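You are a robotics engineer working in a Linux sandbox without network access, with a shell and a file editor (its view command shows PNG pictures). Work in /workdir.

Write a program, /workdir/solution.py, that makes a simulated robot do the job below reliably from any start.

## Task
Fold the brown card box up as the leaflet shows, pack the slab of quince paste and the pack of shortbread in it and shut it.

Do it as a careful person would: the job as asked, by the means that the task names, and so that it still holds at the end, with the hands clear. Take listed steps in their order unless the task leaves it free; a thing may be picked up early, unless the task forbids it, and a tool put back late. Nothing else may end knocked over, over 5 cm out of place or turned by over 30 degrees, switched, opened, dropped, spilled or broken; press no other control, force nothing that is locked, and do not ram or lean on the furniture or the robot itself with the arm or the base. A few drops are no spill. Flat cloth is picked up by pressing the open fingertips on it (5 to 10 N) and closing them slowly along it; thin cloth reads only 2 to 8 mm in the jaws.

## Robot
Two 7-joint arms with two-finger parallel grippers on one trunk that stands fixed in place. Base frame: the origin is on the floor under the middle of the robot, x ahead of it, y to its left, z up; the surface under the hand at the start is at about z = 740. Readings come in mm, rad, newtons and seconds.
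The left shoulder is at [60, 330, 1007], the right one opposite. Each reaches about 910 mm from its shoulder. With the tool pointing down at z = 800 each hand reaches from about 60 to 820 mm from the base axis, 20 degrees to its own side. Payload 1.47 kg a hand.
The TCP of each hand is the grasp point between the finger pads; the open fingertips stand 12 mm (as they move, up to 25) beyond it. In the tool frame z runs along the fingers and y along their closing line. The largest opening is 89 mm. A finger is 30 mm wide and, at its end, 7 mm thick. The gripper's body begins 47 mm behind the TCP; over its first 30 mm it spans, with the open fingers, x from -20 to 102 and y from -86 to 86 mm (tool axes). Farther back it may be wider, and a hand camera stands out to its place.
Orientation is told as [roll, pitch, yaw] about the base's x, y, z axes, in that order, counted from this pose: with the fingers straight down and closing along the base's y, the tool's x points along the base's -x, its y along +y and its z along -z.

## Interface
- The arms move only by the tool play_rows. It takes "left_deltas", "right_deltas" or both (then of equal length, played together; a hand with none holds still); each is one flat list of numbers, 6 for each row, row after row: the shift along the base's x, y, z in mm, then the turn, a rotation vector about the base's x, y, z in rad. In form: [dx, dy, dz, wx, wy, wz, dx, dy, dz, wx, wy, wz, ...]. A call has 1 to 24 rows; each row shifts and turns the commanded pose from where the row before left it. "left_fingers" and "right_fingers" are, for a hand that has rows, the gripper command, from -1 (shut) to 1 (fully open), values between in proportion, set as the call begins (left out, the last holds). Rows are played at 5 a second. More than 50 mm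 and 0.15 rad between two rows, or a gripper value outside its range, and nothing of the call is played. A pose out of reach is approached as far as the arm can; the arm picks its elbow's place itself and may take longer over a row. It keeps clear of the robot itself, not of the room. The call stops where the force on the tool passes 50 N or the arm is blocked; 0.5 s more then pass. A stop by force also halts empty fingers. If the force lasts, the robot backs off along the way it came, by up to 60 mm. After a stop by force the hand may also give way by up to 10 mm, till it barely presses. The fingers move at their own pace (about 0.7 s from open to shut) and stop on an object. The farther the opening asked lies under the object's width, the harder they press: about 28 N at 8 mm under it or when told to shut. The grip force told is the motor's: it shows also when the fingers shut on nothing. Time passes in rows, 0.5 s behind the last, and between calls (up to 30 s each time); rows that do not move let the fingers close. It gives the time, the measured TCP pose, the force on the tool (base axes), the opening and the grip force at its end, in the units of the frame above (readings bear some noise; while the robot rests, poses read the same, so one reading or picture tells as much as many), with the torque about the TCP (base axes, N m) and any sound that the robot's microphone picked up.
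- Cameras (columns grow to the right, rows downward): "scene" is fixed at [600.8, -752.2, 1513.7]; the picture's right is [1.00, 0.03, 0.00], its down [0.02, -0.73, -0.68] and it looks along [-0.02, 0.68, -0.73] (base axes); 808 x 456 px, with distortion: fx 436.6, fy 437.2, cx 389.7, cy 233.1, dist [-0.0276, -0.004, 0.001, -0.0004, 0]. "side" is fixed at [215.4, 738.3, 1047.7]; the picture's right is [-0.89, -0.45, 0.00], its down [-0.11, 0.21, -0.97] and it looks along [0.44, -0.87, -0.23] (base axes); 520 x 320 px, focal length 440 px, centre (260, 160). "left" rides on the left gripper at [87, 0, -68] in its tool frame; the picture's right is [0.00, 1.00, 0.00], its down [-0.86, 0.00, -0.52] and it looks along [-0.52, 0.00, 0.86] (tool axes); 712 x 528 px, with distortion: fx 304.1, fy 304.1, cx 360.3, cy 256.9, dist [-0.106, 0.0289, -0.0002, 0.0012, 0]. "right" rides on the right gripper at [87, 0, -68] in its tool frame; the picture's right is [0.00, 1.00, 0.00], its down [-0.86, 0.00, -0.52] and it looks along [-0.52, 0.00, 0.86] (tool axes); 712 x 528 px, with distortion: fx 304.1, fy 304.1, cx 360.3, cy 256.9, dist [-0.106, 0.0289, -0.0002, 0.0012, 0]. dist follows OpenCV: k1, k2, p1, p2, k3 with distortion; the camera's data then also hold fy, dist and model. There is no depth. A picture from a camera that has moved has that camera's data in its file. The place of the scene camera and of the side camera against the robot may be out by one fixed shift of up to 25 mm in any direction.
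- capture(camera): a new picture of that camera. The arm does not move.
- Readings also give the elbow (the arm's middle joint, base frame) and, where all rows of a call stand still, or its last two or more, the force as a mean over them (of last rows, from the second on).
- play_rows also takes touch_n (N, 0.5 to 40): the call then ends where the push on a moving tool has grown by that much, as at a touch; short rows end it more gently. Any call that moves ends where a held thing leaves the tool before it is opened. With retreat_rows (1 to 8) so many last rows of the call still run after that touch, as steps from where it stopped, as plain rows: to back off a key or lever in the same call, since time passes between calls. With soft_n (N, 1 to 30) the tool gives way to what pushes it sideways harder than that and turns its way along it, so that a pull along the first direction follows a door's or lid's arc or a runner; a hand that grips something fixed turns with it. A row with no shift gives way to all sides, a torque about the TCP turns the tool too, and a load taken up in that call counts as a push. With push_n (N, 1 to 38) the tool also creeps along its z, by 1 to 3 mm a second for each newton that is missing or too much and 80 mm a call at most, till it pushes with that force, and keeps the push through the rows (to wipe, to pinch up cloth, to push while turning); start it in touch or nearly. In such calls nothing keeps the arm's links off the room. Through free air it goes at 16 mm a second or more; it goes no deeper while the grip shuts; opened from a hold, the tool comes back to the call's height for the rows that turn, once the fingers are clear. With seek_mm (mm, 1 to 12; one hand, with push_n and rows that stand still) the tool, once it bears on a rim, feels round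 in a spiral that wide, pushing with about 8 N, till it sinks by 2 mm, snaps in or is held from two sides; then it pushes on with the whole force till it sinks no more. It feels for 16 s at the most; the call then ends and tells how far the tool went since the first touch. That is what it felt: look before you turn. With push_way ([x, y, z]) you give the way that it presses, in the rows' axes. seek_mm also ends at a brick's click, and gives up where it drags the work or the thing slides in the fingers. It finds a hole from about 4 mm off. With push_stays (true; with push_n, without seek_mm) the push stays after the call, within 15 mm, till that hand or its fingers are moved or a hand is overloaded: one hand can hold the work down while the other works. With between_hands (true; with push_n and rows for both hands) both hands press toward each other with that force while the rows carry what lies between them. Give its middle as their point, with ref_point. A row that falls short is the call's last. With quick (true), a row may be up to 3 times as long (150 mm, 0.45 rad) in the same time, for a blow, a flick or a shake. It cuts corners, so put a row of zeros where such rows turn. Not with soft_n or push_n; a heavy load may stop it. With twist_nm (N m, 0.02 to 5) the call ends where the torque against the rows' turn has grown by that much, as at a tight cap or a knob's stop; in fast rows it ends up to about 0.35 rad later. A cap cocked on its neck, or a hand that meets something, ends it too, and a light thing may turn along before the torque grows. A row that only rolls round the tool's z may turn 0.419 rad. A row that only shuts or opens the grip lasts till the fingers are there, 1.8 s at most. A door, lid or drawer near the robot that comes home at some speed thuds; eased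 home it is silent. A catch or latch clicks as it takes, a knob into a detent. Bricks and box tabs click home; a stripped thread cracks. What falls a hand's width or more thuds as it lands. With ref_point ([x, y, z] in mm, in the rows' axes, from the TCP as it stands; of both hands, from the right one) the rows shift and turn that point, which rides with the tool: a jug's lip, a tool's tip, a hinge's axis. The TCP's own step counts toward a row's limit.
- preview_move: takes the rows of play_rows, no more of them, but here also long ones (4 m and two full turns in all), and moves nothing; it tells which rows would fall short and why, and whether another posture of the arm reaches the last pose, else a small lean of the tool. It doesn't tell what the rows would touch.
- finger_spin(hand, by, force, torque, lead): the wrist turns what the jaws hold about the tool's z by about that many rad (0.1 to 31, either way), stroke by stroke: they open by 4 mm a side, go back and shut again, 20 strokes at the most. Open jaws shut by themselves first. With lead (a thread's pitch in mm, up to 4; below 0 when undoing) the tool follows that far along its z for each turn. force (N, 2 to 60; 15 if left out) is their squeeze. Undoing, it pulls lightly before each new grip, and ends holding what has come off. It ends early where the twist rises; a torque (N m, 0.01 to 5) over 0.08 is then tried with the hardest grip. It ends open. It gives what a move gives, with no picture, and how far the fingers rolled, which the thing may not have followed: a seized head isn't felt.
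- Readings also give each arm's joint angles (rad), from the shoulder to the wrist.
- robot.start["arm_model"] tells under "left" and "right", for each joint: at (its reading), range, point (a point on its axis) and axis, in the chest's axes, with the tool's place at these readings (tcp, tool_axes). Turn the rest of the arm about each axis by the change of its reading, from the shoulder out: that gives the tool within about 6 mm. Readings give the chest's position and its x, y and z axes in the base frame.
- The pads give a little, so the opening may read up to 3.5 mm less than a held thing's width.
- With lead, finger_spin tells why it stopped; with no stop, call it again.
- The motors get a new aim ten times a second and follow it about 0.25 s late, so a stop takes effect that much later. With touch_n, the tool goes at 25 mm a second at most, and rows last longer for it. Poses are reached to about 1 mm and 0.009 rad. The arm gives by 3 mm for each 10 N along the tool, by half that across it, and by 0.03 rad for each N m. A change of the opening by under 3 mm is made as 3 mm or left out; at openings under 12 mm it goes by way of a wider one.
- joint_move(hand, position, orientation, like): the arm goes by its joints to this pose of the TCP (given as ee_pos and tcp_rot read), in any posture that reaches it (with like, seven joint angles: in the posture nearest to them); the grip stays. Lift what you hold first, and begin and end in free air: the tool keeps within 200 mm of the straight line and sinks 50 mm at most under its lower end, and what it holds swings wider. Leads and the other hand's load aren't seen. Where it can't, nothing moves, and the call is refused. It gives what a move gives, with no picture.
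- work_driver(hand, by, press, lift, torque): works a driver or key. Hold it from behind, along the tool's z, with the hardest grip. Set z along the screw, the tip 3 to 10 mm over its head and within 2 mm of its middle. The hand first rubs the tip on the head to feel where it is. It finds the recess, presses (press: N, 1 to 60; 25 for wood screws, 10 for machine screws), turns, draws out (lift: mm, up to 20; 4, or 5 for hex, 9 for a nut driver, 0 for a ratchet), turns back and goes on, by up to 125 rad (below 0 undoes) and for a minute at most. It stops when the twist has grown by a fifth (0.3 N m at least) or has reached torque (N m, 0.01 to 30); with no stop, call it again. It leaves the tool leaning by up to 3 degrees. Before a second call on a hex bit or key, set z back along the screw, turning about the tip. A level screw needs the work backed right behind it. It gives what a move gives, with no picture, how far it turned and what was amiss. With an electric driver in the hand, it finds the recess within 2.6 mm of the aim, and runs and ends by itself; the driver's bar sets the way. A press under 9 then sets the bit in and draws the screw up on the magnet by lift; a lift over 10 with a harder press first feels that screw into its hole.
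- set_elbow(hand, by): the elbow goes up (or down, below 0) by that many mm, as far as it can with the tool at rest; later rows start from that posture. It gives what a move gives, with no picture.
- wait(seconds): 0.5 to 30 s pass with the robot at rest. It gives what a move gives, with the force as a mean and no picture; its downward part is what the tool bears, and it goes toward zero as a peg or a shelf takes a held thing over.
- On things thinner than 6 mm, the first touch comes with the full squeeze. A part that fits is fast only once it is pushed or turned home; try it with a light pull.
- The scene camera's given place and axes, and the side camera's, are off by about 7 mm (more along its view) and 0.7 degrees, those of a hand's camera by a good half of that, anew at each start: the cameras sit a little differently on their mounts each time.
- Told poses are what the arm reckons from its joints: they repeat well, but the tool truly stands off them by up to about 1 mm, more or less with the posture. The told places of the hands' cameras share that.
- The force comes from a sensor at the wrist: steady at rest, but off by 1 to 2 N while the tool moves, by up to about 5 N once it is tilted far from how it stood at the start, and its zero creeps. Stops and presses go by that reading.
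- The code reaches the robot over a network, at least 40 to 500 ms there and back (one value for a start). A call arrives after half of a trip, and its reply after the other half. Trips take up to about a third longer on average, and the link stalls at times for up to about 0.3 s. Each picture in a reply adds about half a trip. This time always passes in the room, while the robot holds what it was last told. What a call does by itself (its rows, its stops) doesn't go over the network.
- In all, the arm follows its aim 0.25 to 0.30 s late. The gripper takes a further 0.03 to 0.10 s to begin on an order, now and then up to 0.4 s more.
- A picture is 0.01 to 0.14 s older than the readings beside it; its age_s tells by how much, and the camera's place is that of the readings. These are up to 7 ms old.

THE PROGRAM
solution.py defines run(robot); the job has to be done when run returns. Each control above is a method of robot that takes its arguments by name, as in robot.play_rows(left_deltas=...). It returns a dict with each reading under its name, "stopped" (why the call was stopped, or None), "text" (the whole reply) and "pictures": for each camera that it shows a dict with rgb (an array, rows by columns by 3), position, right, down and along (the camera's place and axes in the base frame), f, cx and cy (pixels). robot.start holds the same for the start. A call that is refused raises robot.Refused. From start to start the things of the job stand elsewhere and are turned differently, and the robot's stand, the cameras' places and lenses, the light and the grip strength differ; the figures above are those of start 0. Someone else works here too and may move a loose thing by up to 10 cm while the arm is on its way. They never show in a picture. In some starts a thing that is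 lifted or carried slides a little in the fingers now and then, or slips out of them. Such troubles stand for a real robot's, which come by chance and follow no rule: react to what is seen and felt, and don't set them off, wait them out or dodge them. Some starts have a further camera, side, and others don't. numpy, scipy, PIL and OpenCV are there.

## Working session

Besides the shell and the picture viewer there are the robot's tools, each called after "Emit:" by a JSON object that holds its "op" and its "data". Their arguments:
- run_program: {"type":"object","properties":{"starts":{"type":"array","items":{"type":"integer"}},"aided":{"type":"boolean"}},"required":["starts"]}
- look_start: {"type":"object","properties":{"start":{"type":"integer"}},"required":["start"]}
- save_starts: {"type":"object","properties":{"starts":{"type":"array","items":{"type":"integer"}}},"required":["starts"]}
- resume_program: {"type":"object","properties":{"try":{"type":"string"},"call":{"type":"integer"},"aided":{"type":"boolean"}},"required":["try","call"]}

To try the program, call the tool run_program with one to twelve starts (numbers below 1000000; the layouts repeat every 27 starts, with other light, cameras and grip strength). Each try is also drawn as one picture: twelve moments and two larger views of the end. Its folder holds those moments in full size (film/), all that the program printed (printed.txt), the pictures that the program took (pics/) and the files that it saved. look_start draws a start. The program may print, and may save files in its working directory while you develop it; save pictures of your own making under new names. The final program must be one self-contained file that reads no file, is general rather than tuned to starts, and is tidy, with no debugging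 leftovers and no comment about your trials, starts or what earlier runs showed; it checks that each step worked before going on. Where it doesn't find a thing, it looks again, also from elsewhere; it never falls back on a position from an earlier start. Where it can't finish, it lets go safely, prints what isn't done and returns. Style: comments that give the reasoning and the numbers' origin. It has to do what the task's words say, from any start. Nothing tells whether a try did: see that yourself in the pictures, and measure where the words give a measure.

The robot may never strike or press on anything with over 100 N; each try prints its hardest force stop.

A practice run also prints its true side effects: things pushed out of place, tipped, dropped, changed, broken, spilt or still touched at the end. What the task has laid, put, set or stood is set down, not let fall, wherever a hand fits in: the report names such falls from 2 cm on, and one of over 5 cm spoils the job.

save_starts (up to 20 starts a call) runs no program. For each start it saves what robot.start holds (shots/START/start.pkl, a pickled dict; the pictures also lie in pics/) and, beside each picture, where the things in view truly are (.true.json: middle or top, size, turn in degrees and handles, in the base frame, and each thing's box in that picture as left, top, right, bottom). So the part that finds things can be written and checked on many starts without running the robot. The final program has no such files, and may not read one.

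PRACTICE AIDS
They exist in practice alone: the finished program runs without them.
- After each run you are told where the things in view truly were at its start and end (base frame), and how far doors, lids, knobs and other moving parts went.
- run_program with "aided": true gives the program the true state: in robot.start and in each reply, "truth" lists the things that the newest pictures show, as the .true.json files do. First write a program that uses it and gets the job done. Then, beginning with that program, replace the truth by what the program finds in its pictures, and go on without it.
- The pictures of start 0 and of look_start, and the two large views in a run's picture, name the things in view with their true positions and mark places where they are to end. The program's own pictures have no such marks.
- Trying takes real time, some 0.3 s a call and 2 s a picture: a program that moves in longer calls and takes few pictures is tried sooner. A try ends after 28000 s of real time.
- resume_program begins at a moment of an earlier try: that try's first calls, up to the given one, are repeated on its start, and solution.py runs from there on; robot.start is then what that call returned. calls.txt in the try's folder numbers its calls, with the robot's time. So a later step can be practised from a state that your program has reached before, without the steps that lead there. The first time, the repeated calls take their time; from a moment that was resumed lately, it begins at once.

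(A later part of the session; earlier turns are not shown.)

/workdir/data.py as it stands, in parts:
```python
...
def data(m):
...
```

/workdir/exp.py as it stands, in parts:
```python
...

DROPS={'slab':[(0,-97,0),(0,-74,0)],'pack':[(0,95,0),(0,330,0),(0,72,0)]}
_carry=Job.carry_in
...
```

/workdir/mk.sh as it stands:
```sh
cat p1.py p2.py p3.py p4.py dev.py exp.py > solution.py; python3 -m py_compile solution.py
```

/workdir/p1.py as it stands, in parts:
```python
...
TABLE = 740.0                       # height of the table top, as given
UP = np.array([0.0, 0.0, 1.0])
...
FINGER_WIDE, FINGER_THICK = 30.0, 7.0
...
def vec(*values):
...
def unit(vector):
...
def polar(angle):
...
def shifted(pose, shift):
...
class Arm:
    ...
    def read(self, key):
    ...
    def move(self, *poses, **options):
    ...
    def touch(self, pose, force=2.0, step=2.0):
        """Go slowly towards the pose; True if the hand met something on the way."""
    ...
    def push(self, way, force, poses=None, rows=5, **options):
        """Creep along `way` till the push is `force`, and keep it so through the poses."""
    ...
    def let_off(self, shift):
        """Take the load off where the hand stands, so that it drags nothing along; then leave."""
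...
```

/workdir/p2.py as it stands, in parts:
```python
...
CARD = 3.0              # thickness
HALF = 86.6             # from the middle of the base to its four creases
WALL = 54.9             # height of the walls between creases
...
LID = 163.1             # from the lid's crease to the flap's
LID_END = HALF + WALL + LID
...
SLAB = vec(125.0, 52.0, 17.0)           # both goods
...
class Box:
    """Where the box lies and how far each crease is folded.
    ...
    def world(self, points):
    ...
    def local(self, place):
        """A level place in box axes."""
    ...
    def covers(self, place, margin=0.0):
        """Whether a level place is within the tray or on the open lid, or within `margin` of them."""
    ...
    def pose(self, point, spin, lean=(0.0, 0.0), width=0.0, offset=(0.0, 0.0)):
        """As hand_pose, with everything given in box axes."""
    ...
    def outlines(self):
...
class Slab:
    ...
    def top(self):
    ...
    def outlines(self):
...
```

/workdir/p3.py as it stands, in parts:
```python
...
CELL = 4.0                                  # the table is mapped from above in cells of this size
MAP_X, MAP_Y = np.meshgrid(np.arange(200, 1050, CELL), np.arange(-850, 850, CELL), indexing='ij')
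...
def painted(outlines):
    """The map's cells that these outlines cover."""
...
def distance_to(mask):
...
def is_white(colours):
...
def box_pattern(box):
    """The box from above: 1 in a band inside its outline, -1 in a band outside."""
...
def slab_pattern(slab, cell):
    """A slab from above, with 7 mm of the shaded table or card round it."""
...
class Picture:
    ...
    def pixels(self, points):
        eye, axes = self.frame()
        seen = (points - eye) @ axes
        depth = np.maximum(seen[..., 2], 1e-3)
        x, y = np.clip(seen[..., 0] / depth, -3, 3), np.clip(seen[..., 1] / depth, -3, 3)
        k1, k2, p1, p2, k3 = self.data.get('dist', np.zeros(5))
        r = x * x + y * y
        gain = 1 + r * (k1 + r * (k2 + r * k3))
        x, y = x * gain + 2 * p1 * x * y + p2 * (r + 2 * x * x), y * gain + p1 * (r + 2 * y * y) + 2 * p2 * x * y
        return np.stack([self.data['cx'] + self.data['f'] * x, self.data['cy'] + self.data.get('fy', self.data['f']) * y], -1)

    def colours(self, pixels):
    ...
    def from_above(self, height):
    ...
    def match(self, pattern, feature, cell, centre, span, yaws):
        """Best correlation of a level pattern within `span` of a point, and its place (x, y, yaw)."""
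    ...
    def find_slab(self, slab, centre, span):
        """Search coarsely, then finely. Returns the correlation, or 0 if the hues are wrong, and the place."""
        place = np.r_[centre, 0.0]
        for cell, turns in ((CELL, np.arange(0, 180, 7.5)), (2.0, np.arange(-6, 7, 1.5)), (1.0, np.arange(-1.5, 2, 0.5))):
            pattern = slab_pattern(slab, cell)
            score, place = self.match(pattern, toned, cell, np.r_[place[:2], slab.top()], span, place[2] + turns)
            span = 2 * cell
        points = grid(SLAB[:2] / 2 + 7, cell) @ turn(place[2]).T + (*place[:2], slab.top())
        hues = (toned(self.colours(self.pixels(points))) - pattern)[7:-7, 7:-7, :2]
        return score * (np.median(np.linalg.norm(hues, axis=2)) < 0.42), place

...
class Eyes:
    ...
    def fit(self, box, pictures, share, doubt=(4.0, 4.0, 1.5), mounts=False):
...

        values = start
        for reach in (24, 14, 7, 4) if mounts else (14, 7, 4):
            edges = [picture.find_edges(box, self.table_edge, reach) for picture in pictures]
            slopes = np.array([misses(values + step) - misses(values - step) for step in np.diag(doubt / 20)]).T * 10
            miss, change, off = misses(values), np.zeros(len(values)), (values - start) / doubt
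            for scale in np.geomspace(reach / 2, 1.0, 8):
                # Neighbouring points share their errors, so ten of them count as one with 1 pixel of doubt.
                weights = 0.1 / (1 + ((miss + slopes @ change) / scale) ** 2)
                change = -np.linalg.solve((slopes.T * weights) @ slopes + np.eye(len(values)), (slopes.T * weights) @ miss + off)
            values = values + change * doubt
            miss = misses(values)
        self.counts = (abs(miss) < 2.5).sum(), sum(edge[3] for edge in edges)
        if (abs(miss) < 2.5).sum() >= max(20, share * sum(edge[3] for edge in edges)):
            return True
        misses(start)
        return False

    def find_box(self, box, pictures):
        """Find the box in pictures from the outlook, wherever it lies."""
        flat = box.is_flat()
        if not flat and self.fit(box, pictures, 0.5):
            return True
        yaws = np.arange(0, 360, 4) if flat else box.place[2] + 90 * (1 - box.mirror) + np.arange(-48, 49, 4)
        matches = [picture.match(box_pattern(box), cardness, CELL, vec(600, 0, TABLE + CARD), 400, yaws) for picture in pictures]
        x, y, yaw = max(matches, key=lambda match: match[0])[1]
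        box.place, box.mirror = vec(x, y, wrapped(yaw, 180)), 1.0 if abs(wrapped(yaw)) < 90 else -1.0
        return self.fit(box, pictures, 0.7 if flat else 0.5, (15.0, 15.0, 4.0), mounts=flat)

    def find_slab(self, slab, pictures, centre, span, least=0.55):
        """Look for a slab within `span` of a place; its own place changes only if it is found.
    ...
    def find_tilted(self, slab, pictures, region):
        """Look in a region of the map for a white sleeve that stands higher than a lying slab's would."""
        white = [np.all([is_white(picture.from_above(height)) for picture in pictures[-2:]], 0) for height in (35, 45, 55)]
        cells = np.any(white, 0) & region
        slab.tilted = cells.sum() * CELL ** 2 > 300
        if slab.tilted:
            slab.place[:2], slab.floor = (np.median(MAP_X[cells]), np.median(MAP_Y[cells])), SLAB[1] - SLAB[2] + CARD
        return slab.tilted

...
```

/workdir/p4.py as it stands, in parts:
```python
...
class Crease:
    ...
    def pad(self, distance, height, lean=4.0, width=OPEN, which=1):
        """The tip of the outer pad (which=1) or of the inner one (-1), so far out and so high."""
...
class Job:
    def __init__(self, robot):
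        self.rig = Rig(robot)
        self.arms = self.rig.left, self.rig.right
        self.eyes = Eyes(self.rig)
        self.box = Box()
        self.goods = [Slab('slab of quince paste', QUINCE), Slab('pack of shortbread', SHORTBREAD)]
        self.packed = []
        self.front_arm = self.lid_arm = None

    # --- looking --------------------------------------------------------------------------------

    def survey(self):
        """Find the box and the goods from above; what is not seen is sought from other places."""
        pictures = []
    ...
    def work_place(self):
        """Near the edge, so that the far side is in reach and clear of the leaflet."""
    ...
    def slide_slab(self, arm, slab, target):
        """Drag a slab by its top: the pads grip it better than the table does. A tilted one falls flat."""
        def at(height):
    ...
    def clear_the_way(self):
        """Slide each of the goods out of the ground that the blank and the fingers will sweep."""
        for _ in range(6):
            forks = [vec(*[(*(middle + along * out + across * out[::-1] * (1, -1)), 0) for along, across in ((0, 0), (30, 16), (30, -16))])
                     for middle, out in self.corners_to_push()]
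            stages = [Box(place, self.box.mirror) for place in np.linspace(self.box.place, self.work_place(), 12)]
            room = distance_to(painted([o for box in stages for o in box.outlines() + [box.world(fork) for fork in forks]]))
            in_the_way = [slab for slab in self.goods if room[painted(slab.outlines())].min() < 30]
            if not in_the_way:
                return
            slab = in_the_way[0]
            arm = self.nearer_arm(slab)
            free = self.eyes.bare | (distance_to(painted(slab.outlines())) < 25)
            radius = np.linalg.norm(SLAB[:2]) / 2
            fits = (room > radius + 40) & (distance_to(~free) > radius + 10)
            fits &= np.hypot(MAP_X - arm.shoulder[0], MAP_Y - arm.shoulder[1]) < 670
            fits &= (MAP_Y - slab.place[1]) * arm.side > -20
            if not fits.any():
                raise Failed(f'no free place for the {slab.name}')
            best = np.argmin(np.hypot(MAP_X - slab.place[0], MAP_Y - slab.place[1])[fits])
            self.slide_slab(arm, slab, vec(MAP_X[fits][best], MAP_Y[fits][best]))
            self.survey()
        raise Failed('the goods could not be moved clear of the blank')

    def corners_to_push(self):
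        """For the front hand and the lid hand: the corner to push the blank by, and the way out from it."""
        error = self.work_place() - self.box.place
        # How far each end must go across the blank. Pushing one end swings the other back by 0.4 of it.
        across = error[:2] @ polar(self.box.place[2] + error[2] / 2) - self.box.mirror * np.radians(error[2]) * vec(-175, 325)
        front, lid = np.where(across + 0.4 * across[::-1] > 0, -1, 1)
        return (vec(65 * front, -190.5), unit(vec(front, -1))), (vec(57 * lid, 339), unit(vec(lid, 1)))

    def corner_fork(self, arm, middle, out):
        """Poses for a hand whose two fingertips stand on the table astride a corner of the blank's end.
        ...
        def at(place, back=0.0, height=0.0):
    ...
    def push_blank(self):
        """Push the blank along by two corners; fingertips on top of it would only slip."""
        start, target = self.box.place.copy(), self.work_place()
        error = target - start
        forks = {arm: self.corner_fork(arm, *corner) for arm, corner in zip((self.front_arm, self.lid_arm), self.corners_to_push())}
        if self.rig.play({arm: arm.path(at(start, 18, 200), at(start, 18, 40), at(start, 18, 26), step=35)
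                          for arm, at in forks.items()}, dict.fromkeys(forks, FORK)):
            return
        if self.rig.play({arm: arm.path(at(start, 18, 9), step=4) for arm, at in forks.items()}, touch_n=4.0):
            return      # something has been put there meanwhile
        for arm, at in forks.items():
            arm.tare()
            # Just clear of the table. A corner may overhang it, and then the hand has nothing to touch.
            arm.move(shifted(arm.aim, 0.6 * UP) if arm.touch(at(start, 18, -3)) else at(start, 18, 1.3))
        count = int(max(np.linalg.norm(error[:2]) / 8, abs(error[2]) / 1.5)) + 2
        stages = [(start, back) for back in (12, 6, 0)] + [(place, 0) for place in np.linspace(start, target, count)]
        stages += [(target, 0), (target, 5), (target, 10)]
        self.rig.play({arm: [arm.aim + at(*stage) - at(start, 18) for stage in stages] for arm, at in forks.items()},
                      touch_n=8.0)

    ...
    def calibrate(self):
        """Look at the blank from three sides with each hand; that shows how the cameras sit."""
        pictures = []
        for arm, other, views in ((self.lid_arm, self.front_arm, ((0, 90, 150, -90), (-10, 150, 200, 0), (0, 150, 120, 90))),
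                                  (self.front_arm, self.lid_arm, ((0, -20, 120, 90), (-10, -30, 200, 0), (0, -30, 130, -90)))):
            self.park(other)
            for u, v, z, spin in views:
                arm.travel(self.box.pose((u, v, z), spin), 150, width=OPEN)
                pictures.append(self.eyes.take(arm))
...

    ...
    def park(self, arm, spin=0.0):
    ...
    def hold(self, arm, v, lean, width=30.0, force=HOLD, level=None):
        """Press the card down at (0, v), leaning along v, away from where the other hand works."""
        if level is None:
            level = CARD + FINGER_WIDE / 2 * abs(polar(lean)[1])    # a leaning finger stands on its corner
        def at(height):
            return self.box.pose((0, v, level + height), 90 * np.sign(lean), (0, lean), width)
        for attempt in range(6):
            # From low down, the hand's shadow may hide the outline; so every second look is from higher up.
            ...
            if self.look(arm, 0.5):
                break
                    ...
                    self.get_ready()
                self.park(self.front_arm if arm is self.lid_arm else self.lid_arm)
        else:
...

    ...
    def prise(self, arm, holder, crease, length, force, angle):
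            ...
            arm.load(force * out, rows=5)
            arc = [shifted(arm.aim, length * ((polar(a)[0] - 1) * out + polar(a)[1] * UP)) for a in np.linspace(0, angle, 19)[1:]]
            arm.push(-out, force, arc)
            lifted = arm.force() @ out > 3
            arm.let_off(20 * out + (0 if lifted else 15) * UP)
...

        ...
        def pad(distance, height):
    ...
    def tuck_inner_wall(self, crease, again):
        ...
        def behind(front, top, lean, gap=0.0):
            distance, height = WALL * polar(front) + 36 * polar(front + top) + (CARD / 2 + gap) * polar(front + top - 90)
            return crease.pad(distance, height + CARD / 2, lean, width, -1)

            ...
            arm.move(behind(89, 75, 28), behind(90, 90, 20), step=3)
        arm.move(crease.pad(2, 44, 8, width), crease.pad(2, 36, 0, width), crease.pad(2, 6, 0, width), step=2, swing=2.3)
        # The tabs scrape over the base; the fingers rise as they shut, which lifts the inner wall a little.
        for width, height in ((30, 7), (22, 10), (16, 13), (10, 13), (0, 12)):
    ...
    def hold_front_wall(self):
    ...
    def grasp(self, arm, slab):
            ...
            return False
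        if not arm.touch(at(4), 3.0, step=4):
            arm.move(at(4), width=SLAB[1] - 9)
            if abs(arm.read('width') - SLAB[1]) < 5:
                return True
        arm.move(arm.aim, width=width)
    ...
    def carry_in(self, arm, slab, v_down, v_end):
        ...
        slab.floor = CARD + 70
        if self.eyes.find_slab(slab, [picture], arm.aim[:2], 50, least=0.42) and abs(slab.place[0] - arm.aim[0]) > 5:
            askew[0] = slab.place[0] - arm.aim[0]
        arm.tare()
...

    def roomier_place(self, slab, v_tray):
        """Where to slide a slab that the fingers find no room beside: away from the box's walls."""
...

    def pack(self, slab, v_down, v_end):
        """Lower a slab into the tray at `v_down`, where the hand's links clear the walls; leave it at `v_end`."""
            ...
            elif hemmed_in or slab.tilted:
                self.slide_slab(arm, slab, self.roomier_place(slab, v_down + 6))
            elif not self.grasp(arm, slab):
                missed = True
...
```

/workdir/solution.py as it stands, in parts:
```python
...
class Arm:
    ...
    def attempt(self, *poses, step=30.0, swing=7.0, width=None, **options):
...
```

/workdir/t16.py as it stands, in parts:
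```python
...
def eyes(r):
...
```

```bash
cd /workdir; r=$(ls -d runs/* | tail -1); sh w.sh $r; awk 'BEGIN{p=1} /== raise_back/{p=0} p' $r/log.txt | cut -c1-200 | sed 's/S[nf].\(8[0-9]\|90\) \?//g; s/E[nf]B.\(8[0-9]\|9[012]\) \?//g' | head -14; awk '/== pack/{p=1} p' $r/log.txt | grep -E "^==|>>|   slab|tilted|FAIL|DONE|failed|TOUCH|STOP" | cut -c1-100
```

```text
072_start77 maxerr [3.  2.4 0.6] tuck_194 nofit43/146 212:click, click BA:24.5:19.00 nofit21/58 Wf:93.3:0.47 Wn:91.3:0.38 FL:63.5:35.00 carry507 slab pack False 0.41 503 470 114 true 474 -59 769 3.0 tilt 9 slab pack False 0.51 503 470 114 true 474 -59 769 3.0 tilt 9 slab pack False 0.56 503 470 114 true 474 -59 769 3.0 tilt 9 slab pack False 0.40 474 -94 114 true 475 -95 752 3.0 tilt 1 slab pack False 0.42 487 -347 2 true 470 -18 769 4.0 tilt 90 slab pack False 0.52 487 -347 2 true 470 -18 769 4.0 tilt 90 slab pack False 0.57 487 -347 2 true 470 -18 769 4.0 tilt 90 slab pack False 0.39 466 22 2 true 468 14 751 3.0 tilt 180 slab pack False 0.52 466 22 2 true 468 14 751 3.0 tilt 180 slab pack False 0.40 466 15 4 true 468 14 751 3.0 tilt 180 slab pack False 0.52 466 15 4 true 468 14 751 3.0 tilt 180 slab pack False 0.39 471 -7 4 true 472 -5 751 7.0 tilt 180 slab pack False 0.52 471 -7 4 true 472 -5 751 7.0 tilt 180 slab pack False 0.40 471 -5 6 true 472 -5 751 7.0 tilt 180 slab pack False 0.54 471 -5 6 true 472 -5 751 7.0 tilt 180 slab pack False 0.39 472 -7 6 true 473 -6 751 7.0 tilt 180 slab pack False 0.51 472 -7 6 true 473 -6 751 7.0 tilt 180 carry632 BA:13.8:60.50 tuck_667 LI:90.9:119.50 DONE
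== tuck_inner_wall 194 489s
195 tuck_inner_wall:1147 F(0 -138 98) f(-0 0 -0) w89 Hf(-1 -0 26)  | 460 115 2 t0 FR=42 TO=56 IN=41 EnF=85 EfF=89 
196 tuck_inner_wall:1148 F(1 -81 60) f(-0 -0 -0) w89 Hf(-1 -0 27)  | 460 115 2 t0 FR=51 TO=55 IN=41 EnF=85 EfF=89 
197 tuck_inner_wall:1150 F(0 -81 60) f(-2 -2 -1) w42 Hf(-1 -0 27)  | 460 115 2 t0 FR=81 TO=53 IN=40 EnF=88 EfF=93 
198 tuck_inner_wall:1151 F(-0 -70 54) f(1 -4 0) w42 Hf(-1 -0 27)  | 460 115 2 t0 FR=91 TO=47 IN=41 EnF=97 EfF=103 
199 tuck_inner_wall:1157 F(1 -70 17) f(-2 -9 14) w48 Hf(-1 -0 26)  | 460 115 2 t0 FR=90 TO=50 IN=97 EnF=92 EfF=92 
200 tuck_inner_wall:1157 F(2 -71 9) f(0 -9 10) w47 Hf(-1 0 27)  | 460 115 2 t0 FR=90 TO=58 IN=98 EnF=91 EfF=91 
201 tuck_inner_wall:1160 F(1 -76 8) f(3 -6 1) w31 Hf(-1 0 27)  | 460 115 2 t0 FR=90 TO=75 IN=80 EnF=91 EfF=91 
202 tuck_inner_wall:1160 F(-1 -79 9) f(1 -5 -2) w23 Hf(-3 1 28)  | 460 115 2 t0 FR=90 TO=76 IN=88 EnF=90 EfF=90 
203 tuck_inner_wall:1160 F(-1 -82 11) f(2 -4 -4) w18 Hf(-3 2 28)  | 460 115 2 t0 FR=89 TO=77 IN=92 EnF=90 EfF=90 
204 tuck_inner_wall:1160 F(-1 -84 12) f(2 -4 -3) w13 Hf(-3 2 29)  | 460 114 2 t0 FR=90 TO=70 IN=106 EnF=90 EfF=90 
205 tuck_inner_wall:1160 F(-1 -86 12) f(-3 -7 4) w9 Hf(-2 2 28)  | 460 114 2 t0 FR=90 TO=70 IN=110 EnF=90 EfF=90 
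206 tuck_inner_wall:1162 F(-1 -86 11) f(-3 -6 28) w9 Hf(-2 1 28)  | 460 114 2 t0 FR=90 TO=73 IN=107 EnF=90 EfF=90 
207 tuck_inner_wall:1163 F(-2 -86 11) f(0 -0 0) w30 Hf(-3 2 28)  | 460 114 2 t0 FR=90 TO=75 IN=104 EnF=90 EfF=90 
== pack 316 764s
   slab slab True 0.90 622 -381 33 true 621 -382 748 33.0 tilt 0
   slab slab True 0.85 621 -382 33 true 621 -382 748 33.0 tilt 0
>> DROP at 0 -97 0
   slab slab True 0.89 449 255 4 true 450 256 748 4.0 tilt 180
   slab pack True 0.71 501 469 114 true 504 468 748 -66.0 tilt 0
   slab slab True 0.88 450 256 4 true 450 256 748 4.0 tilt 180
   slab slab True 0.87 450 256 5 true 450 256 748 4.0 tilt 180
335 grasp:1298 F(-0 -140 5) f(-0 -0 -0) w64 TOUCH | 458 116 3 t0 FR=90 TO=81 IN=98 FL?64 Sn=89 Wn?92
   slab slab True 0.89 449 255 4 true 450 256 748 4.0 tilt 180
   slab pack True 0.71 501 469 114 true 504 468 748 -66.0 tilt 0
   slab slab True 0.88 450 256 4 true 450 256 748 4.0 tilt 180
   slab slab True 0.87 450 256 4 true 450 256 748 4.0 tilt 180
348 slide_slab:856 F(-2 -140 16) f(0 0 0) w0 TOUCH | 458 116 3 t0 FR=90 TO=81 IN=98 FL?64 Sn=89 Wn?9
   slab slab True 0.88 445 303 4 true 446 304 748 4.0 tilt 180
   slab pack True 0.71 502 468 114 true 504 468 748 -66.0 tilt 0
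   slab slab True 0.91 446 304 4 true 446 304 748 4.0 tilt 180
   slab slab True 0.88 499 310 4 true 500 310 748 4.0 tilt 180
   slab slab True 0.91 532 313 4 true 534 313 748 4.0 tilt 180
   slab pack True 0.71 501 469 114 true 504 468 748 -66.0 tilt 0
   slab slab True 0.91 533 313 4 true 534 313 748 4.0 tilt 180
   slab slab True 0.90 533 313 4 true 534 313 748 4.0 tilt 180
>> DROP at 0 -74 0
   slab slab True 0.73 454 143 3 true 456 145 751 3.0 tilt 0
   slab slab True 0.86 455 144 3 true 456 145 751 3.0 tilt 0
   slab pack True 0.71 501 469 114 true 504 468 748 -66.0 tilt 0
   slab slab True 0.88 454 145 3 true 456 145 751 3.0 tilt 0
   slab slab True 0.89 454 145 3 true 456 145 751 3.0 tilt 0
381 grasp:1298 F(-2 -30 8) f(0 0 0) w64 TOUCH | 457 116 3 t0 FR=90 TO=81 IN=98 FL?64 Sn=89 Wn=92 EnF
   slab slab True 0.75 454 144 3 true 456 146 751 3.0 tilt 0
   slab slab True 0.87 455 145 3 true 456 146 751 3.0 tilt 0
   slab pack True 0.70 501 469 114 true 504 468 748 -66.0 tilt 0
   slab slab True 0.89 454 146 4 true 456 146 751 3.0 tilt 0
   slab slab True 0.88 454 146 3 true 456 146 751 3.0 tilt 0
394 slide_slab:856 F(-1 -30 19) f(-0 -0 -0) w0 TOUCH 
   slab slab True 0.74 455 131 3 true 457 132 751 3.0 tilt 0
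   slab slab True 0.87 456 132 2 true 457 132 751 3.0 tilt 0
   slab pack True 0.71 501 469 114 true 504 468 748 -66.0 tilt 0
   slab slab True 0.89 456 132 3 true 457 132 751 3.0 tilt 0
   slab slab True 0.89 456 132 3 true 457 132 751 3.0 tilt 0
406 grasp:1298 F(-3 -28 7) f(-0 0 0) w64 TOUCH 
   slab slab True 0.72 455 132 1 true 457 133 751 3.0 tilt 0
   slab slab True 0.85 456 132 2 true 457 133 751 3.0 tilt 0
   slab pack True 0.71 501 469 114 true 504 468 748 -66.0 tilt 0
   slab slab True 0.89 456 133 3 true 457 133 751 3.0 tilt 0
   slab slab True 0.88 456 133 3 true 457 133 751 3.0 tilt 0
419 slide_slab:856 F(-2 -30 19) f(-0 -0 0) w0 TOUCH 
   slab slab True 0.74 457 117 3 true 459 119 751 3.0 tilt 0
   slab slab True 0.88 458 117 3 true 459 119 751 3.0 tilt 0
   slab pack True 0.71 501 469 114 true 504 468 748 -66.0 tilt 0
pack failed the slab of quince paste is not packed
== pack 425 938s
   slab slab True 0.87 458 118 3 true 459 119 751 3.0 tilt 0
   slab slab True 0.89 458 118 3 true 459 119 751 3.0 tilt 0
431 grasp:1298 F(-1 -29 8) f(0 0 0) w64 TOUCH 
   slab slab True 0.68 457 118 180 true 459 119 751 3.0 tilt 0
   slab slab True 0.82 457 119 3 true 459 119 751 3.0 tilt 0
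   slab pack True 0.71 502 468 114 true 504 468 748 -66.0 tilt 0
   slab slab True 0.88 458 119 3 true 459 119 751 3.0 tilt 0
   slab slab True 0.87 457 119 3 true 459 119 751 3.0 tilt 0
444 slide_slab:856 F(-2 -31 19) f(0 -0 0) w0 TOUCH | 461 89 3 t0 FR=90 TO=81 IN=98 FL?64 Sn=89 Wn=92
   slab slab True 0.75 460 102 3 true 461 104 751 3.0 tilt 0
   slab slab True 0.89 460 103 4 true 461 104 751 3.0 tilt 0
   slab pack True 0.71 501 469 114 true 504 468 748 -66.0 tilt 0
   slab slab True 0.87 460 103 4 true 461 104 751 3.0 tilt 0
   slab slab True 0.89 460 104 3 true 461 104 751 3.0 tilt 0
456 grasp:1298 F(-3 -29 8) f(-0 0 0) w64 TOUCH | 463 75 3 t0 FR=90 TO=82 IN=98 FL?64 Sn=89 Wn=92 EnF
   slab slab True 0.70 458 107 3 true 461 105 751 3.0 tilt 0
   slab slab True 0.83 460 105 2 true 461 105 751 3.0 tilt 0
   slab pack True 0.71 501 469 114 true 504 468 748 -66.0 tilt 0
   slab slab True 0.89 460 105 3 true 461 105 751 3.0 tilt 0
   slab slab True 0.89 460 105 3 true 461 105 751 3.0 tilt 0
469 slide_slab:856 F(-2 -30 19) f(0 -0 0) w0 TOUCH 
   slab slab True 0.76 462 88 3 true 464 90 751 3.0 tilt 0
   slab slab True 0.88 463 89 3 true 464 90 751 3.0 tilt 0
   slab pack True 0.72 501 468 114 true 504 468 748 -66.0 tilt 0
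   slab slab True 0.87 463 90 4 true 464 90 751 3.0 tilt 0
   slab slab True 0.88 463 90 3 true 464 90 751 3.0 tilt 0
481 grasp:1298 F(-3 -29 8) f(-0 0 0) w64 TOUCH 
   slab slab True 0.72 462 93 3 true 464 91 751 3.0 tilt 0
   slab slab True 0.85 462 91 3 true 464 91 751 3.0 tilt 0
   slab pack True 0.70 501 469 114 true 504 468 748 -66.0 tilt 0
   slab slab True 0.88 463 91 3 true 464 91 751 3.0 tilt 0
   slab slab True 0.88 463 91 4 true 464 91 751 3.0 tilt 0
494 slide_slab:856 F(-1 -30 19) f(0 0 0) w0 TOUCH 
   slab slab True 0.76 464 74 3 true 466 76 751 3.0 tilt 0
   slab slab True 0.89 465 76 3 true 466 76 751 3.0 tilt 0
   slab pack True 0.70 501 469 114 true 504 468 748 -66.0 tilt 0
   slab slab True 0.86 464 76 3 true 466 76 751 3.0 tilt 0
   slab slab True 0.88 464 76 3 true 466 76 751 3.0 tilt 0
== carry_in 507 1070s
   slab slab True 0.82 468 64 3 true 470 64 821 3.0 tilt 0
514 carry_in:1328 F(-0 -19 6) f(0 0 1) w52 TOUCH 
   slab slab True 0.84 466 65 4 true 468 65 751 4.0 tilt 0
== pack 518 1085s
   slab pack True 0.68 504 469 114 true 504 468 748 -66.0 tilt 0
   slab pack True 0.63 503 470 114 true 504 468 748 -66.0 tilt 0
>> DROP at 0 95 0
   slab pack False 0.41 503 470 114 true 474 -59 769 3.0 tilt 90
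   slab pack False 0.51 503 470 114 true 474 -59 769 3.0 tilt 90
   slab pack False 0.56 503 470 114 true 474 -59 769 3.0 tilt 90
   tilted True 472 -54 114
535 slide_slab:856 H(-1 100 54) f(1 -0 -0) w0 TOUCH 
   slab pack False 0.40 474 -94 114 true 475 -95 752 3.0 tilt 180
   slab pack True 0.62 473 -94 4 true 475 -95 752 3.0 tilt 180
   slab pack True 0.63 475 -94 3 true 475 -95 752 3.0 tilt 180
   slab pack True 0.58 476 -94 3 true 475 -95 752 3.0 tilt 180
>> DROP at 0 330 0
   slab pack True 0.71 486 -347 2 true 487 -348 748 2.0 tilt 0
   slab pack True 0.73 487 -347 2 true 487 -348 748 2.0 tilt 0
   slab pack True 0.71 487 -347 2 true 487 -348 748 2.0 tilt 0
>> DROP at 0 72 0
   slab pack False 0.42 487 -347 2 true 470 -18 769 4.0 tilt 90
   slab pack False 0.52 487 -347 2 true 470 -18 769 4.0 tilt 90
   slab pack False 0.57 487 -347 2 true 470 -18 769 4.0 tilt 90
   tilted True 468 -18 2
569 slide_slab:856 F(-4 63 54) f(0 -0 0) w0 TOUCH 
   slab pack False 0.39 466 22 2 true 468 14 751 3.0 tilt 180
   slab pack False 0.52 466 22 2 true 468 14 751 3.0 tilt 180
   slab pack True 0.79 467 14 4 true 468 14 751 3.0 tilt 180
   slab pack True 0.78 467 14 4 true 468 14 751 3.0 tilt 180
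   slab pack True 0.77 466 15 4 true 468 14 751 3.0 tilt 180
581 grasp:1298 F(-4 31 15) f(0 -0 1) w64 TOUCH 
   slab pack False 0.40 466 15 4 true 468 14 751 3.0 tilt 180
   slab pack False 0.52 466 15 4 true 468 14 751 3.0 tilt 180
   slab pack True 0.79 468 14 4 true 468 14 751 3.0 tilt 180
   slab pack True 0.79 467 14 4 true 468 14 751 3.0 tilt 180
   slab pack True 0.76 466 14 4 true 468 14 751 3.0 tilt 180
594 slide_slab:856 F(-4 33 19) f(0 -0 1) w0 TOUCH 
   slab pack False 0.39 471 -7 4 true 472 -5 751 7.0 tilt 180
   slab pack False 0.52 471 -7 4 true 472 -5 751 7.0 tilt 180
   slab pack True 0.86 472 -4 6 true 472 -5 751 7.0 tilt 180
   slab pack True 0.91 471 -4 6 true 472 -5 751 7.0 tilt 180
   slab pack True 0.88 471 -5 6 true 472 -5 751 7.0 tilt 180
606 grasp:1298 F(1 51 7) f(0 -0 0) w64 TOUCH 
   slab pack False 0.40 471 -5 6 true 472 -5 751 7.0 tilt 180
   slab pack False 0.54 471 -5 6 true 472 -5 751 7.0 tilt 180
   slab pack True 0.87 472 -4 7 true 472 -5 751 7.0 tilt 180
   slab pack True 0.92 471 -4 6 true 472 -5 751 7.0 tilt 180
   slab pack True 0.88 471 -4 6 true 472 -5 751 7.0 tilt 180
619 slide_slab:856 F(-1 51 19) f(0 0 0) w0 TOUCH 
   slab pack False 0.39 472 -7 6 true 473 -6 751 7.0 tilt 180
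   slab pack False 0.51 472 -7 6 true 473 -6 751 7.0 tilt 180
   slab pack True 0.86 472 -5 6 true 473 -6 751 7.0 tilt 180
pack failed the pack of shortbread is not packed
== pack 625 1266s
   slab pack True 0.91 472 -6 6 true 473 -6 751 7.0 tilt 180
   slab pack True 0.89 472 -6 6 true 473 -6 751 7.0 tilt 180
== carry_in 632 1280s
   slab pack True 0.61 472 -2 4 true 473 -2 822 3.0 tilt 180
639 carry_in:1328 F(1 38 4) f(0 0 1) w52 TOUCH 
   slab pack True 0.92 471 9 4 true 472 9 751 4.0 tilt 180
== shut_lid 643 1296s
647 hold:980 F(-0 -87 57) f(-0 0 1) w30 TOUCH 
== lift_lid 648 1306s
== tuck_flap 667 1360s
DONE | 468 47 4 t0 FR=90 TO=82 IN=98 BA=90 LI=91 FL=89 Sn=89 Wn=92 EnF=90 EnB?90 Sf=89 Wf=92 EfF=90 
```

```bash
cd /workdir; python3 - <<'P'
s=open('p4.py').read()
s=s.replace('''        if not arm.touch(at(4), 3.0, step=4):
            arm.move(at(4), width=SLAB[1] - 9)
''','''        arm.touch(at(4), 3.0, step=4)
        if arm.pose()[2] < at(9)[2]:        # by a wall the fingers' links stop the hand a little early
            arm.move(arm.aim, width=SLAB[1] - 9)
''')
a=s.index("    def roomier_place(self"); b=s.index("    def pack(self")
s=s[:a]+'''    def make_room(self, arm, slab, v_tray):
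        """Slide a slab that has fallen too near the box's walls away from them."""
        u, v = place = self.box.local(slab.place)
        if slab.tilted:
            wall = min((-HALF, HALF, LID_END + 10), key=lambda wall: abs(v - wall))
            self.slide_slab(arm, slab, self.box.world((u, v + 40 * np.sign(v - wall), 0))[:2])
        elif self.box.covers(slab.place):
            # The slab would take the light box along.
            if arm is self.lid_arm:
                self.hold_front_wall()
            else:
                self.hold(self.lid_arm, 205, 10, force=20)
            self.slide_slab(arm, slab, self.box.world((0, v_tray if v < HALF else HALF + WALL + LID / 2, 0))[:2])
            self.other(arm).let_off(90 * UP)
        else:
            target = self.box.world((*(place + 50 * unit(vec(u, v - np.clip(v, 0, LID_END - HALF)))), 0))[:2]
            self.slide_slab(arm, slab, np.maximum(target, (self.eyes.table_edge + 75, -np.inf)))

'''+s[b:]
s=s.replace("                self.slide_slab(arm, slab, self.roomier_place(slab, v_down + 6))\n","                self.make_room(arm, slab, v_down + 6)\n")
s=s.replace("self.park(self.front_arm if arm is self.lid_arm else self.lid_arm)","self.park(self.other(arm))")
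s=s.replace('''        self.front_arm = self.lid_arm = None

''','''        self.front_arm = self.lid_arm = None

    def other(self, arm):
        return self.rig.right if arm is self.rig.left else self.rig.left

''')
s=s.replace('''        for arm, other, views in ((self.lid_arm, self.front_arm, ((0, 90, 150, -90), (-10, 150, 200, 0), (0, 150, 120, 90))),
                                  (self.front_arm, self.lid_arm, ((0, -20, 120, 90), (-10, -30, 200, 0), (0, -30, 130, -90)))):
            self.park(other)
''','''        for arm, views in ((self.lid_arm, ((0, 90, 150, -90), (-10, 150, 200, 0), (0, 150, 120, 90))),
                           (self.front_arm, ((0, -20, 120, 90), (-10, -30, 200, 0), (0, -30, 130, -90)))):
            self.park(self.other(arm))
''')
open('p4.py','w').write(s)
P
awk 'length>120{print FILENAME": "FNR": "length}' p1.py p2.py p3.py p4.py; sed -n '/^    def slide_slab/,/^    def clear_the_way/p' p4.py
```

```text
p3.py: 99: 126
p3.py: 131: 122
p3.py: 243: 129
p3.py: 258: 129
p3.py: 276: 123
p4.py: 117: 139
p4.py: 120: 124
p4.py: 142: 126
p4.py: 164: 132
p4.py: 262: 130
p4.py: 393: 121
p4.py: 409: 121
p4.py: 565: 122
    def slide_slab(self, arm, slab, target):
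        """Drag a slab by its top: the pads grip it better than the table does. A tilted one falls flat."""
        def at(height):
            return hand_pose(slab.point(height), 0, lean)

        lean = arm.lean_to_reach(slab.place)
        arm.travel(at(110), 150, width=OPEN)
        if not slab.tilted and not self.approach(arm, slab, at, (90, 55)):
            return
        arm.move(arm.aim, width=0)
        arm.move(at(SLAB[2] + 30), step=8)
        if arm.touch(at(SLAB[2] - 5 - slab.floor)):
            arm.load(6 * UP, rows=4)
            arm.push(-UP, 6, arm.path(shifted(arm.aim, np.r_[target - slab.place[:2], 0]), step=10))
            slab.place[:2] = target
        arm.let_off(60 * UP)

    def clear_the_way(self):
```

```bash
cd /workdir; python3 - <<'P'
def sub(f,pairs):
    s=open(f).read()
    for a,b in pairs:
        assert s.count(a)==1,(f,a,s.count(a)); s=s.replace(a,b)
    open(f,'w').write(s)
sub('p3.py',[
("""        return np.stack([self.data['cx'] + self.data['f'] * x, self.data['cy'] + self.data.get('fy', self.data['f']) * y], -1)
""","""        focal = self.data['f'], self.data.get('fy', self.data['f'])
        return np.stack([x, y], -1) * focal + (self.data['cx'], self.data['cy'])
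"""),
("""        for cell, turns in ((CELL, np.arange(0, 180, 7.5)), (2.0, np.arange(-6, 7, 1.5)), (1.0, np.arange(-1.5, 2, 0.5))):
            pattern = slab_pattern(slab, cell)
            score, place = self.match(pattern, toned, cell, np.r_[place[:2], slab.top()], span, place[2] + turns)
""","""        for cell, turns in ((CELL, (0, 180, 7.5)), (2.0, (-6, 7, 1.5)), (1.0, (-1.5, 2, 0.5))):
            pattern, yaws = slab_pattern(slab, cell), place[2] + np.arange(*turns)
            score, place = self.match(pattern, toned, cell, np.r_[place[:2], slab.top()], span, yaws)
"""),
("""                weights = 0.1 / (1 + ((miss + slopes @ change) / scale) ** 2)
                change = -np.linalg.solve((slopes.T * weights) @ slopes + np.eye(len(values)), (slopes.T * weights) @ miss + off)
""","""                weighted = slopes.T * 0.1 / (1 + ((miss + slopes @ change) / scale) ** 2)
                change = -np.linalg.solve(weighted @ slopes + np.eye(len(values)), weighted @ miss + off)
"""),
("""        matches = [picture.match(box_pattern(box), cardness, CELL, vec(600, 0, TABLE + CARD), 400, yaws) for picture in pictures]
""","""        pattern = box_pattern(box)
        matches = [picture.match(pattern, cardness, CELL, vec(600, 0, TABLE + CARD), 400, yaws) for picture in pictures]
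"""),
("""        slab.tilted = cells.sum() * CELL ** 2 > 300
        if slab.tilted:
            slab.place[:2], slab.floor = (np.median(MAP_X[cells]), np.median(MAP_Y[cells])), SLAB[1] - SLAB[2] + CARD
""","""        slab.tilted = cells.sum() * CELL ** 2 > 300     # mm2; on edge the sleeve shows about 1000
        if slab.tilted:
            slab.place[:2] = np.median(MAP_X[cells]), np.median(MAP_Y[cells])
            slab.floor = CARD + SLAB[1] - SLAB[2]
"""),
])
sub('p4.py',[
("""        for _ in range(6):
            forks = [vec(*[(*(middle + along * out + across * out[::-1] * (1, -1)), 0) for along, across in ((0, 0), (30, 16), (30, -16))])
                     for middle, out in self.corners_to_push()]
            stages = [Box(place, self.box.mirror) for place in np.linspace(self.box.place, self.work_place(), 12)]
            room = distance_to(painted([o for box in stages for o in box.outlines() + [box.world(fork) for fork in forks]]))
""","""        for _ in range(6):
            room = distance_to(self.swept_ground())
"""),
("""    def clear_the_way(self):
        \"\"\"Slide each of the goods out of the ground that the blank and the fingers will sweep.\"\"\"
""","""    def swept_ground(self):
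        \"\"\"The map's cells that the blank and the pushing fingers pass over on the way to the work place.\"\"\"
        forks = [np.c_[middle + vec((0, 0), (30, 16), (30, -16)) @ vec(out, (out[1], -out[0])), np.zeros(3)]
                 for middle, out in self.corners_to_push()]
        stages = [Box(place, self.box.mirror) for place in np.linspace(self.box.place, self.work_place(), 12)]
        return painted([outline for box in stages for outline in box.outlines() + list(box.world(forks))])

    def clear_the_way(self):
        \"\"\"Slide each of the goods that is in the blank's way to the nearest free place within reach.\"\"\"
"""),
("""        across = error[:2] @ polar(self.box.place[2] + error[2] / 2) - self.box.mirror * np.radians(error[2]) * vec(-175, 325)
""","""        across = error[:2] @ polar(self.box.place[2] + error[2] / 2)
        across = across - self.box.mirror * np.radians(error[2]) * vec(-175, 325)
"""),
("""        forks = {arm: self.corner_fork(arm, *corner) for arm, corner in zip((self.front_arm, self.lid_arm), self.corners_to_push())}
""","""        forks = {arm: self.corner_fork(arm, *corner)
                 for arm, corner in zip((self.front_arm, self.lid_arm), self.corners_to_push())}
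"""),
("""            arc = [shifted(arm.aim, length * ((polar(a)[0] - 1) * out + polar(a)[1] * UP)) for a in np.linspace(0, angle, 19)[1:]]
            arm.push(-out, force, arc)
""","""            arc = [length * (polar(a) - (1, 0)) @ vec(out, UP) for a in np.linspace(0, angle, 19)[1:]]
            arm.push(-out, force, [shifted(arm.aim, shift) for shift in arc])
"""),
("""            distance, height = WALL * polar(front) + 36 * polar(front + top) + (CARD / 2 + gap) * polar(front + top - 90)
""","""            slope = front + top
            distance, height = WALL * polar(front) + 36 * polar(slope) + (CARD / 2 + gap) * polar(slope - 90)
"""),
("""        arm.move(crease.pad(2, 44, 8, width), crease.pad(2, 36, 0, width), crease.pad(2, 6, 0, width), step=2, swing=2.3)
""","""        arm.move(*[crease.pad(2, height, lean, width) for height, lean in ((44, 8), (36, 0), (6, 0))], step=2, swing=2.3)
""".replace("for height, lean in ((44, 8), (36, 0), (6, 0))], step=2, swing=2.3)","for height, lean in ((44, 8), (36, 0), (6, 0))],\n                 step=2, swing=2.3)")),
("""        if self.eyes.find_slab(slab, [picture], arm.aim[:2], 50, least=0.42) and abs(slab.place[0] - arm.aim[0]) > 5:
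""" if False else "XXXX","") if False else
("""        if level is None:
            level = CARD + FINGER_WIDE / 2 * abs(polar(lean)[1])    # a leaning finger stands on its corner
        def at(height):
            return self.box.pose((0, v, level + height), 90 * np.sign(lean), (0, lean), width)
        for attempt""","""        def at(height):
            return self.box.pose((0, v, level + height), 90 * np.sign(lean), (0, lean), width)

        if level is None:
            level = CARD + FINGER_WIDE / 2 * abs(polar(lean)[1])    # a leaning finger stands on its corner
        for attempt"""),
])
P
awk 'length>120{print FILENAME": "FNR": "$0}' p1.py p2.py p3.py p4.py
```

```text
p3.py: 278:         white = [np.all([is_white(picture.from_above(height)) for picture in pictures[-2:]], 0) for height in (35, 45, 55)]
p4.py: 574:             return arm.attempt(*poses, carrying=True, **options) in ('slip', 'blocked') or arm.read('width') < SLAB[1] - 5
```

```bash
cd /workdir; python3 - <<'P'
def sub(f,pairs):
    s=open(f).read()
    for a,b in pairs:
        assert s.count(a)==1,(f,a,s.count(a)); s=s.replace(a,b)
    open(f,'w').write(s)
sub('p3.py',[("""        white = [np.all([is_white(picture.from_above(height)) for picture in pictures[-2:]], 0) for height in (35, 45, 55)]
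        cells = np.any(white, 0) & region
""","""        white = [[is_white(picture.from_above(height)) for picture in pictures[-2:]] for height in (35, 45, 55)]
        cells = np.all(white, 1).any(0) & region        # at its true height both cameras put it in one place
""")])
sub('p4.py',[("""            return arm.attempt(*poses, carrying=True, **options) in ('slip', 'blocked') or arm.read('width') < SLAB[1] - 5
""","""            stopped = arm.attempt(*poses, carrying=True, **options)
            return stopped in ('slip', 'blocked') or arm.read('width') < SLAB[1] - 5
""")])
P
cat > final.sh <<'E'
python3 - <<'P'
import re
parts=[open(f'p{i}.py').read().strip('\n') for i in (1,2,3,4)]
s='\n\n\n'.join(parts)+'\n'
s=''.join(l for l in s.splitlines(True) if not re.match(r'\s*self\.(counts|score) = ',l))
open('solution.py','w').write(s)
P
python3 -m py_compile solution.py; wc -l solution.py; md5sum solution.py
E
python3 t20.py | tail -4; python3 - <<'P'
s=open('/workdir/exp.py').read()
s=s.replace("DROPS={'slab':[(0,-97,0),(0,-74,0)],'pack':[(0,95,0),(0,330,0),(0,72,0)]}","DROPS={'slab':[(0,-50,0)],'pack':[(0,70,0),(0,285,0)]}")
open('/workdir/exp.py','w').write(s)
P
grep -n "^DROPS" exp.py; sh mk.sh
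```

```text
99 True [512. -26.   0.] 38.0 2 True 0.5 [518.0, -22.0, 769.0] 90
106 True [516. -26.   0.] 38.0 2 True 0.5 [518.0, -22.0, 769.0] 90
109 True [518. -30.   0.] 38.0 2 True 0.51 [518.0, -22.0, 769.0] 90
112 True [512. -26.   0.] 38.0 2 True 0.5 [518.0, -22.0, 769.0] 90
11:DROPS={'slab':[(0,-50,0)],'pack':[(0,70,0),(0,285,0)]}
```

Emit:
{"op": "resume_program", "data": {"try": "runs/070_start77", "call": 194, "aided": true}}

```text
start 77: the program ran to its end; ended at 1232 s after 398 calls; force stops 0; side effects: quince paste was dropped, not set down; shortbread pack was dropped, not set down; slab of quince paste was let fall 6 cm into its place; pack of shortbread was let fall 6 cm into its place; picture: runs/073_start77/film.png
truly, at the start (base frame, mm): brown card box middle [508.0, 46.0, 741.0], turned -165.0 degrees; slab of quince paste middle [621.0, -382.0, 748.0], turned 33.0 degrees; brown card box inside top [508.0, 44.0, 743.0], turned -165.0 degrees; pack of shortbread middle [504.0, 468.0, 748.0], turned -66.0 degrees; brown card box inner wall middle [462.0, 215.0, 741.0], turned to -0.0 degrees (shut 90.0, open 0.0); brown card box wall top middle [470.0, 186.0, 741.0], turned to -0.0 degrees (shut 90.0, open 0.0); brown card box front wall middle [478.0, 156.0, 741.0], turned to -0.0 degrees (shut 90.0, open 0.0); brown card box left front ear middle [588.0, 185.0, 741.0], turned to -0.0 degrees (shut 90.0, open 0.0); brown card box right front ear middle [368.0, 125.0, 741.0], turned to -0.0 degrees (shut 90.0, open 0.0); brown card box left side middle [618.0, 76.0, 741.0], turned to -0.0 degrees (shut 90.0, open 0.0); brown card box right side middle [398.0, 16.0, 741.0], turned to 0.0 degrees (shut 90.0,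 open 0.0); brown card box right back ear middle [428.0, -93.0, 741.0], turned to 0.0 degrees (shut 90.0, open 0.0); brown card box right lid wing middle [468.0, -200.0, 741.0], turned to 0.0 degrees (shut 90.0, open 0.0); brown card box back wall middle [538.0, -64.0, 741.0], turned to -0.0 degrees (shut 90.0, open 0.0); brown card box lid middle [567.0, -169.0, 741.0], turned to 0.0 degrees (shut 90.0, open 0.0); brown card box left back ear middle [648.0, -33.0, 741.0], turned to 0.0 degrees (shut 90.0, open 0.0)
truly, at the end (base frame, mm): brown card box middle [457.0, 114.0, 741.0], turned -177.0 degrees; slab of quince paste middle [461.0, 127.0, 751.0], turned 4.0 degrees; brown card box inside top [457.0, 112.0, 743.0], turned -177.0 degrees; pack of shortbread middle [474.0, -153.0, 751.0], turned 7.0 degrees; brown card box lid flap middle [477.0, -202.0, 761.0], turned to 58.9 degrees (shut 90.0, open 0.0); brown card box lid middle [471.0, -109.0, 741.0], turned to -0.0 degrees (shut 90.0, open 0.0); brown card box right lid wing middle [390.0, -117.0, 763.0], turned to 90.8 degrees (shut 90.0, open 0.0); brown card box left lid wing middle [552.0, -107.0, 763.0], turned to 91.6 degrees (shut 90.0, open 0.0); brown card box back wall middle [464.0, 0.0, 741.0], turned to 0.0 degrees (shut 90.0, open 0.0); brown card box right back ear middle [405.0, 26.0, 770.0], turned to 87.1 degrees (shut 90.0, open 0.0); brown card box left back ear middle [520.0, 33.0, 770.0], turned to 86.7 degrees (shut 90.0, open 0.0); brown card box right side middle [370.0, 109.0, 769.0], turned to 88.8 degrees (shut 90.0, open 0.0); brown card box left side middle [544.0, 119.0, 769.0], turned to 88.8 degrees (shut 90.0, open 0.0); brown card box wall top middle [452.0, 197.0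, 797.0], turned to 81.4 degrees (shut 90.0, open 0.0); brown card box inner wall middle [453.0, 193.0, 770.0], turned to 97.7 degrees (shut 90.0, open 0.0); brown card box front wall middle [452.0, 200.0, 769.0], turned to 89.5 degrees (shut 90.0, open 0.0)
truly, parts that move: brown card box inner wall turns from 90 (shut) to 0 (open) degrees: -0 at the start, -0 to 110 on the way, 97.7 at the end; brown card box wall top turns from 90 (shut) to 0 (open) degrees: -0 at the start, -0 to 81.4 on the way, 81.4 at the end; brown card box front wall turns from 90 (shut) to 0 (open) degrees: -0 at the start, -0 to 91.3 on the way, 89.5 at the end; brown card box left front ear turns from 90 (shut) to 0 (open) degrees: -0 at the start, -0 to 102.7 on the way, 89.6 at the end; brown card box right front ear turns from 90 (shut) to 0 (open) degrees: -0 at the start, -0 to 97.2 on the way, 89.6 at the end; brown card box left side turns from 90 (shut) to 0 (open) degrees: -0 at the start, -0 to 88.8 on the way, 88.8 at the end; brown card box right side turns from 90 (shut) to 0 (open) degrees: 0 at the start, 0 to 88.8 on the way, 88.8 at the end; brown card box right back ear turns from 90 (shut) to 0 (open) degrees: 0 at the start, 0 to 89.3 on the way, 87.1 at the end
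FAILED the pack of shortbread is not packed
```

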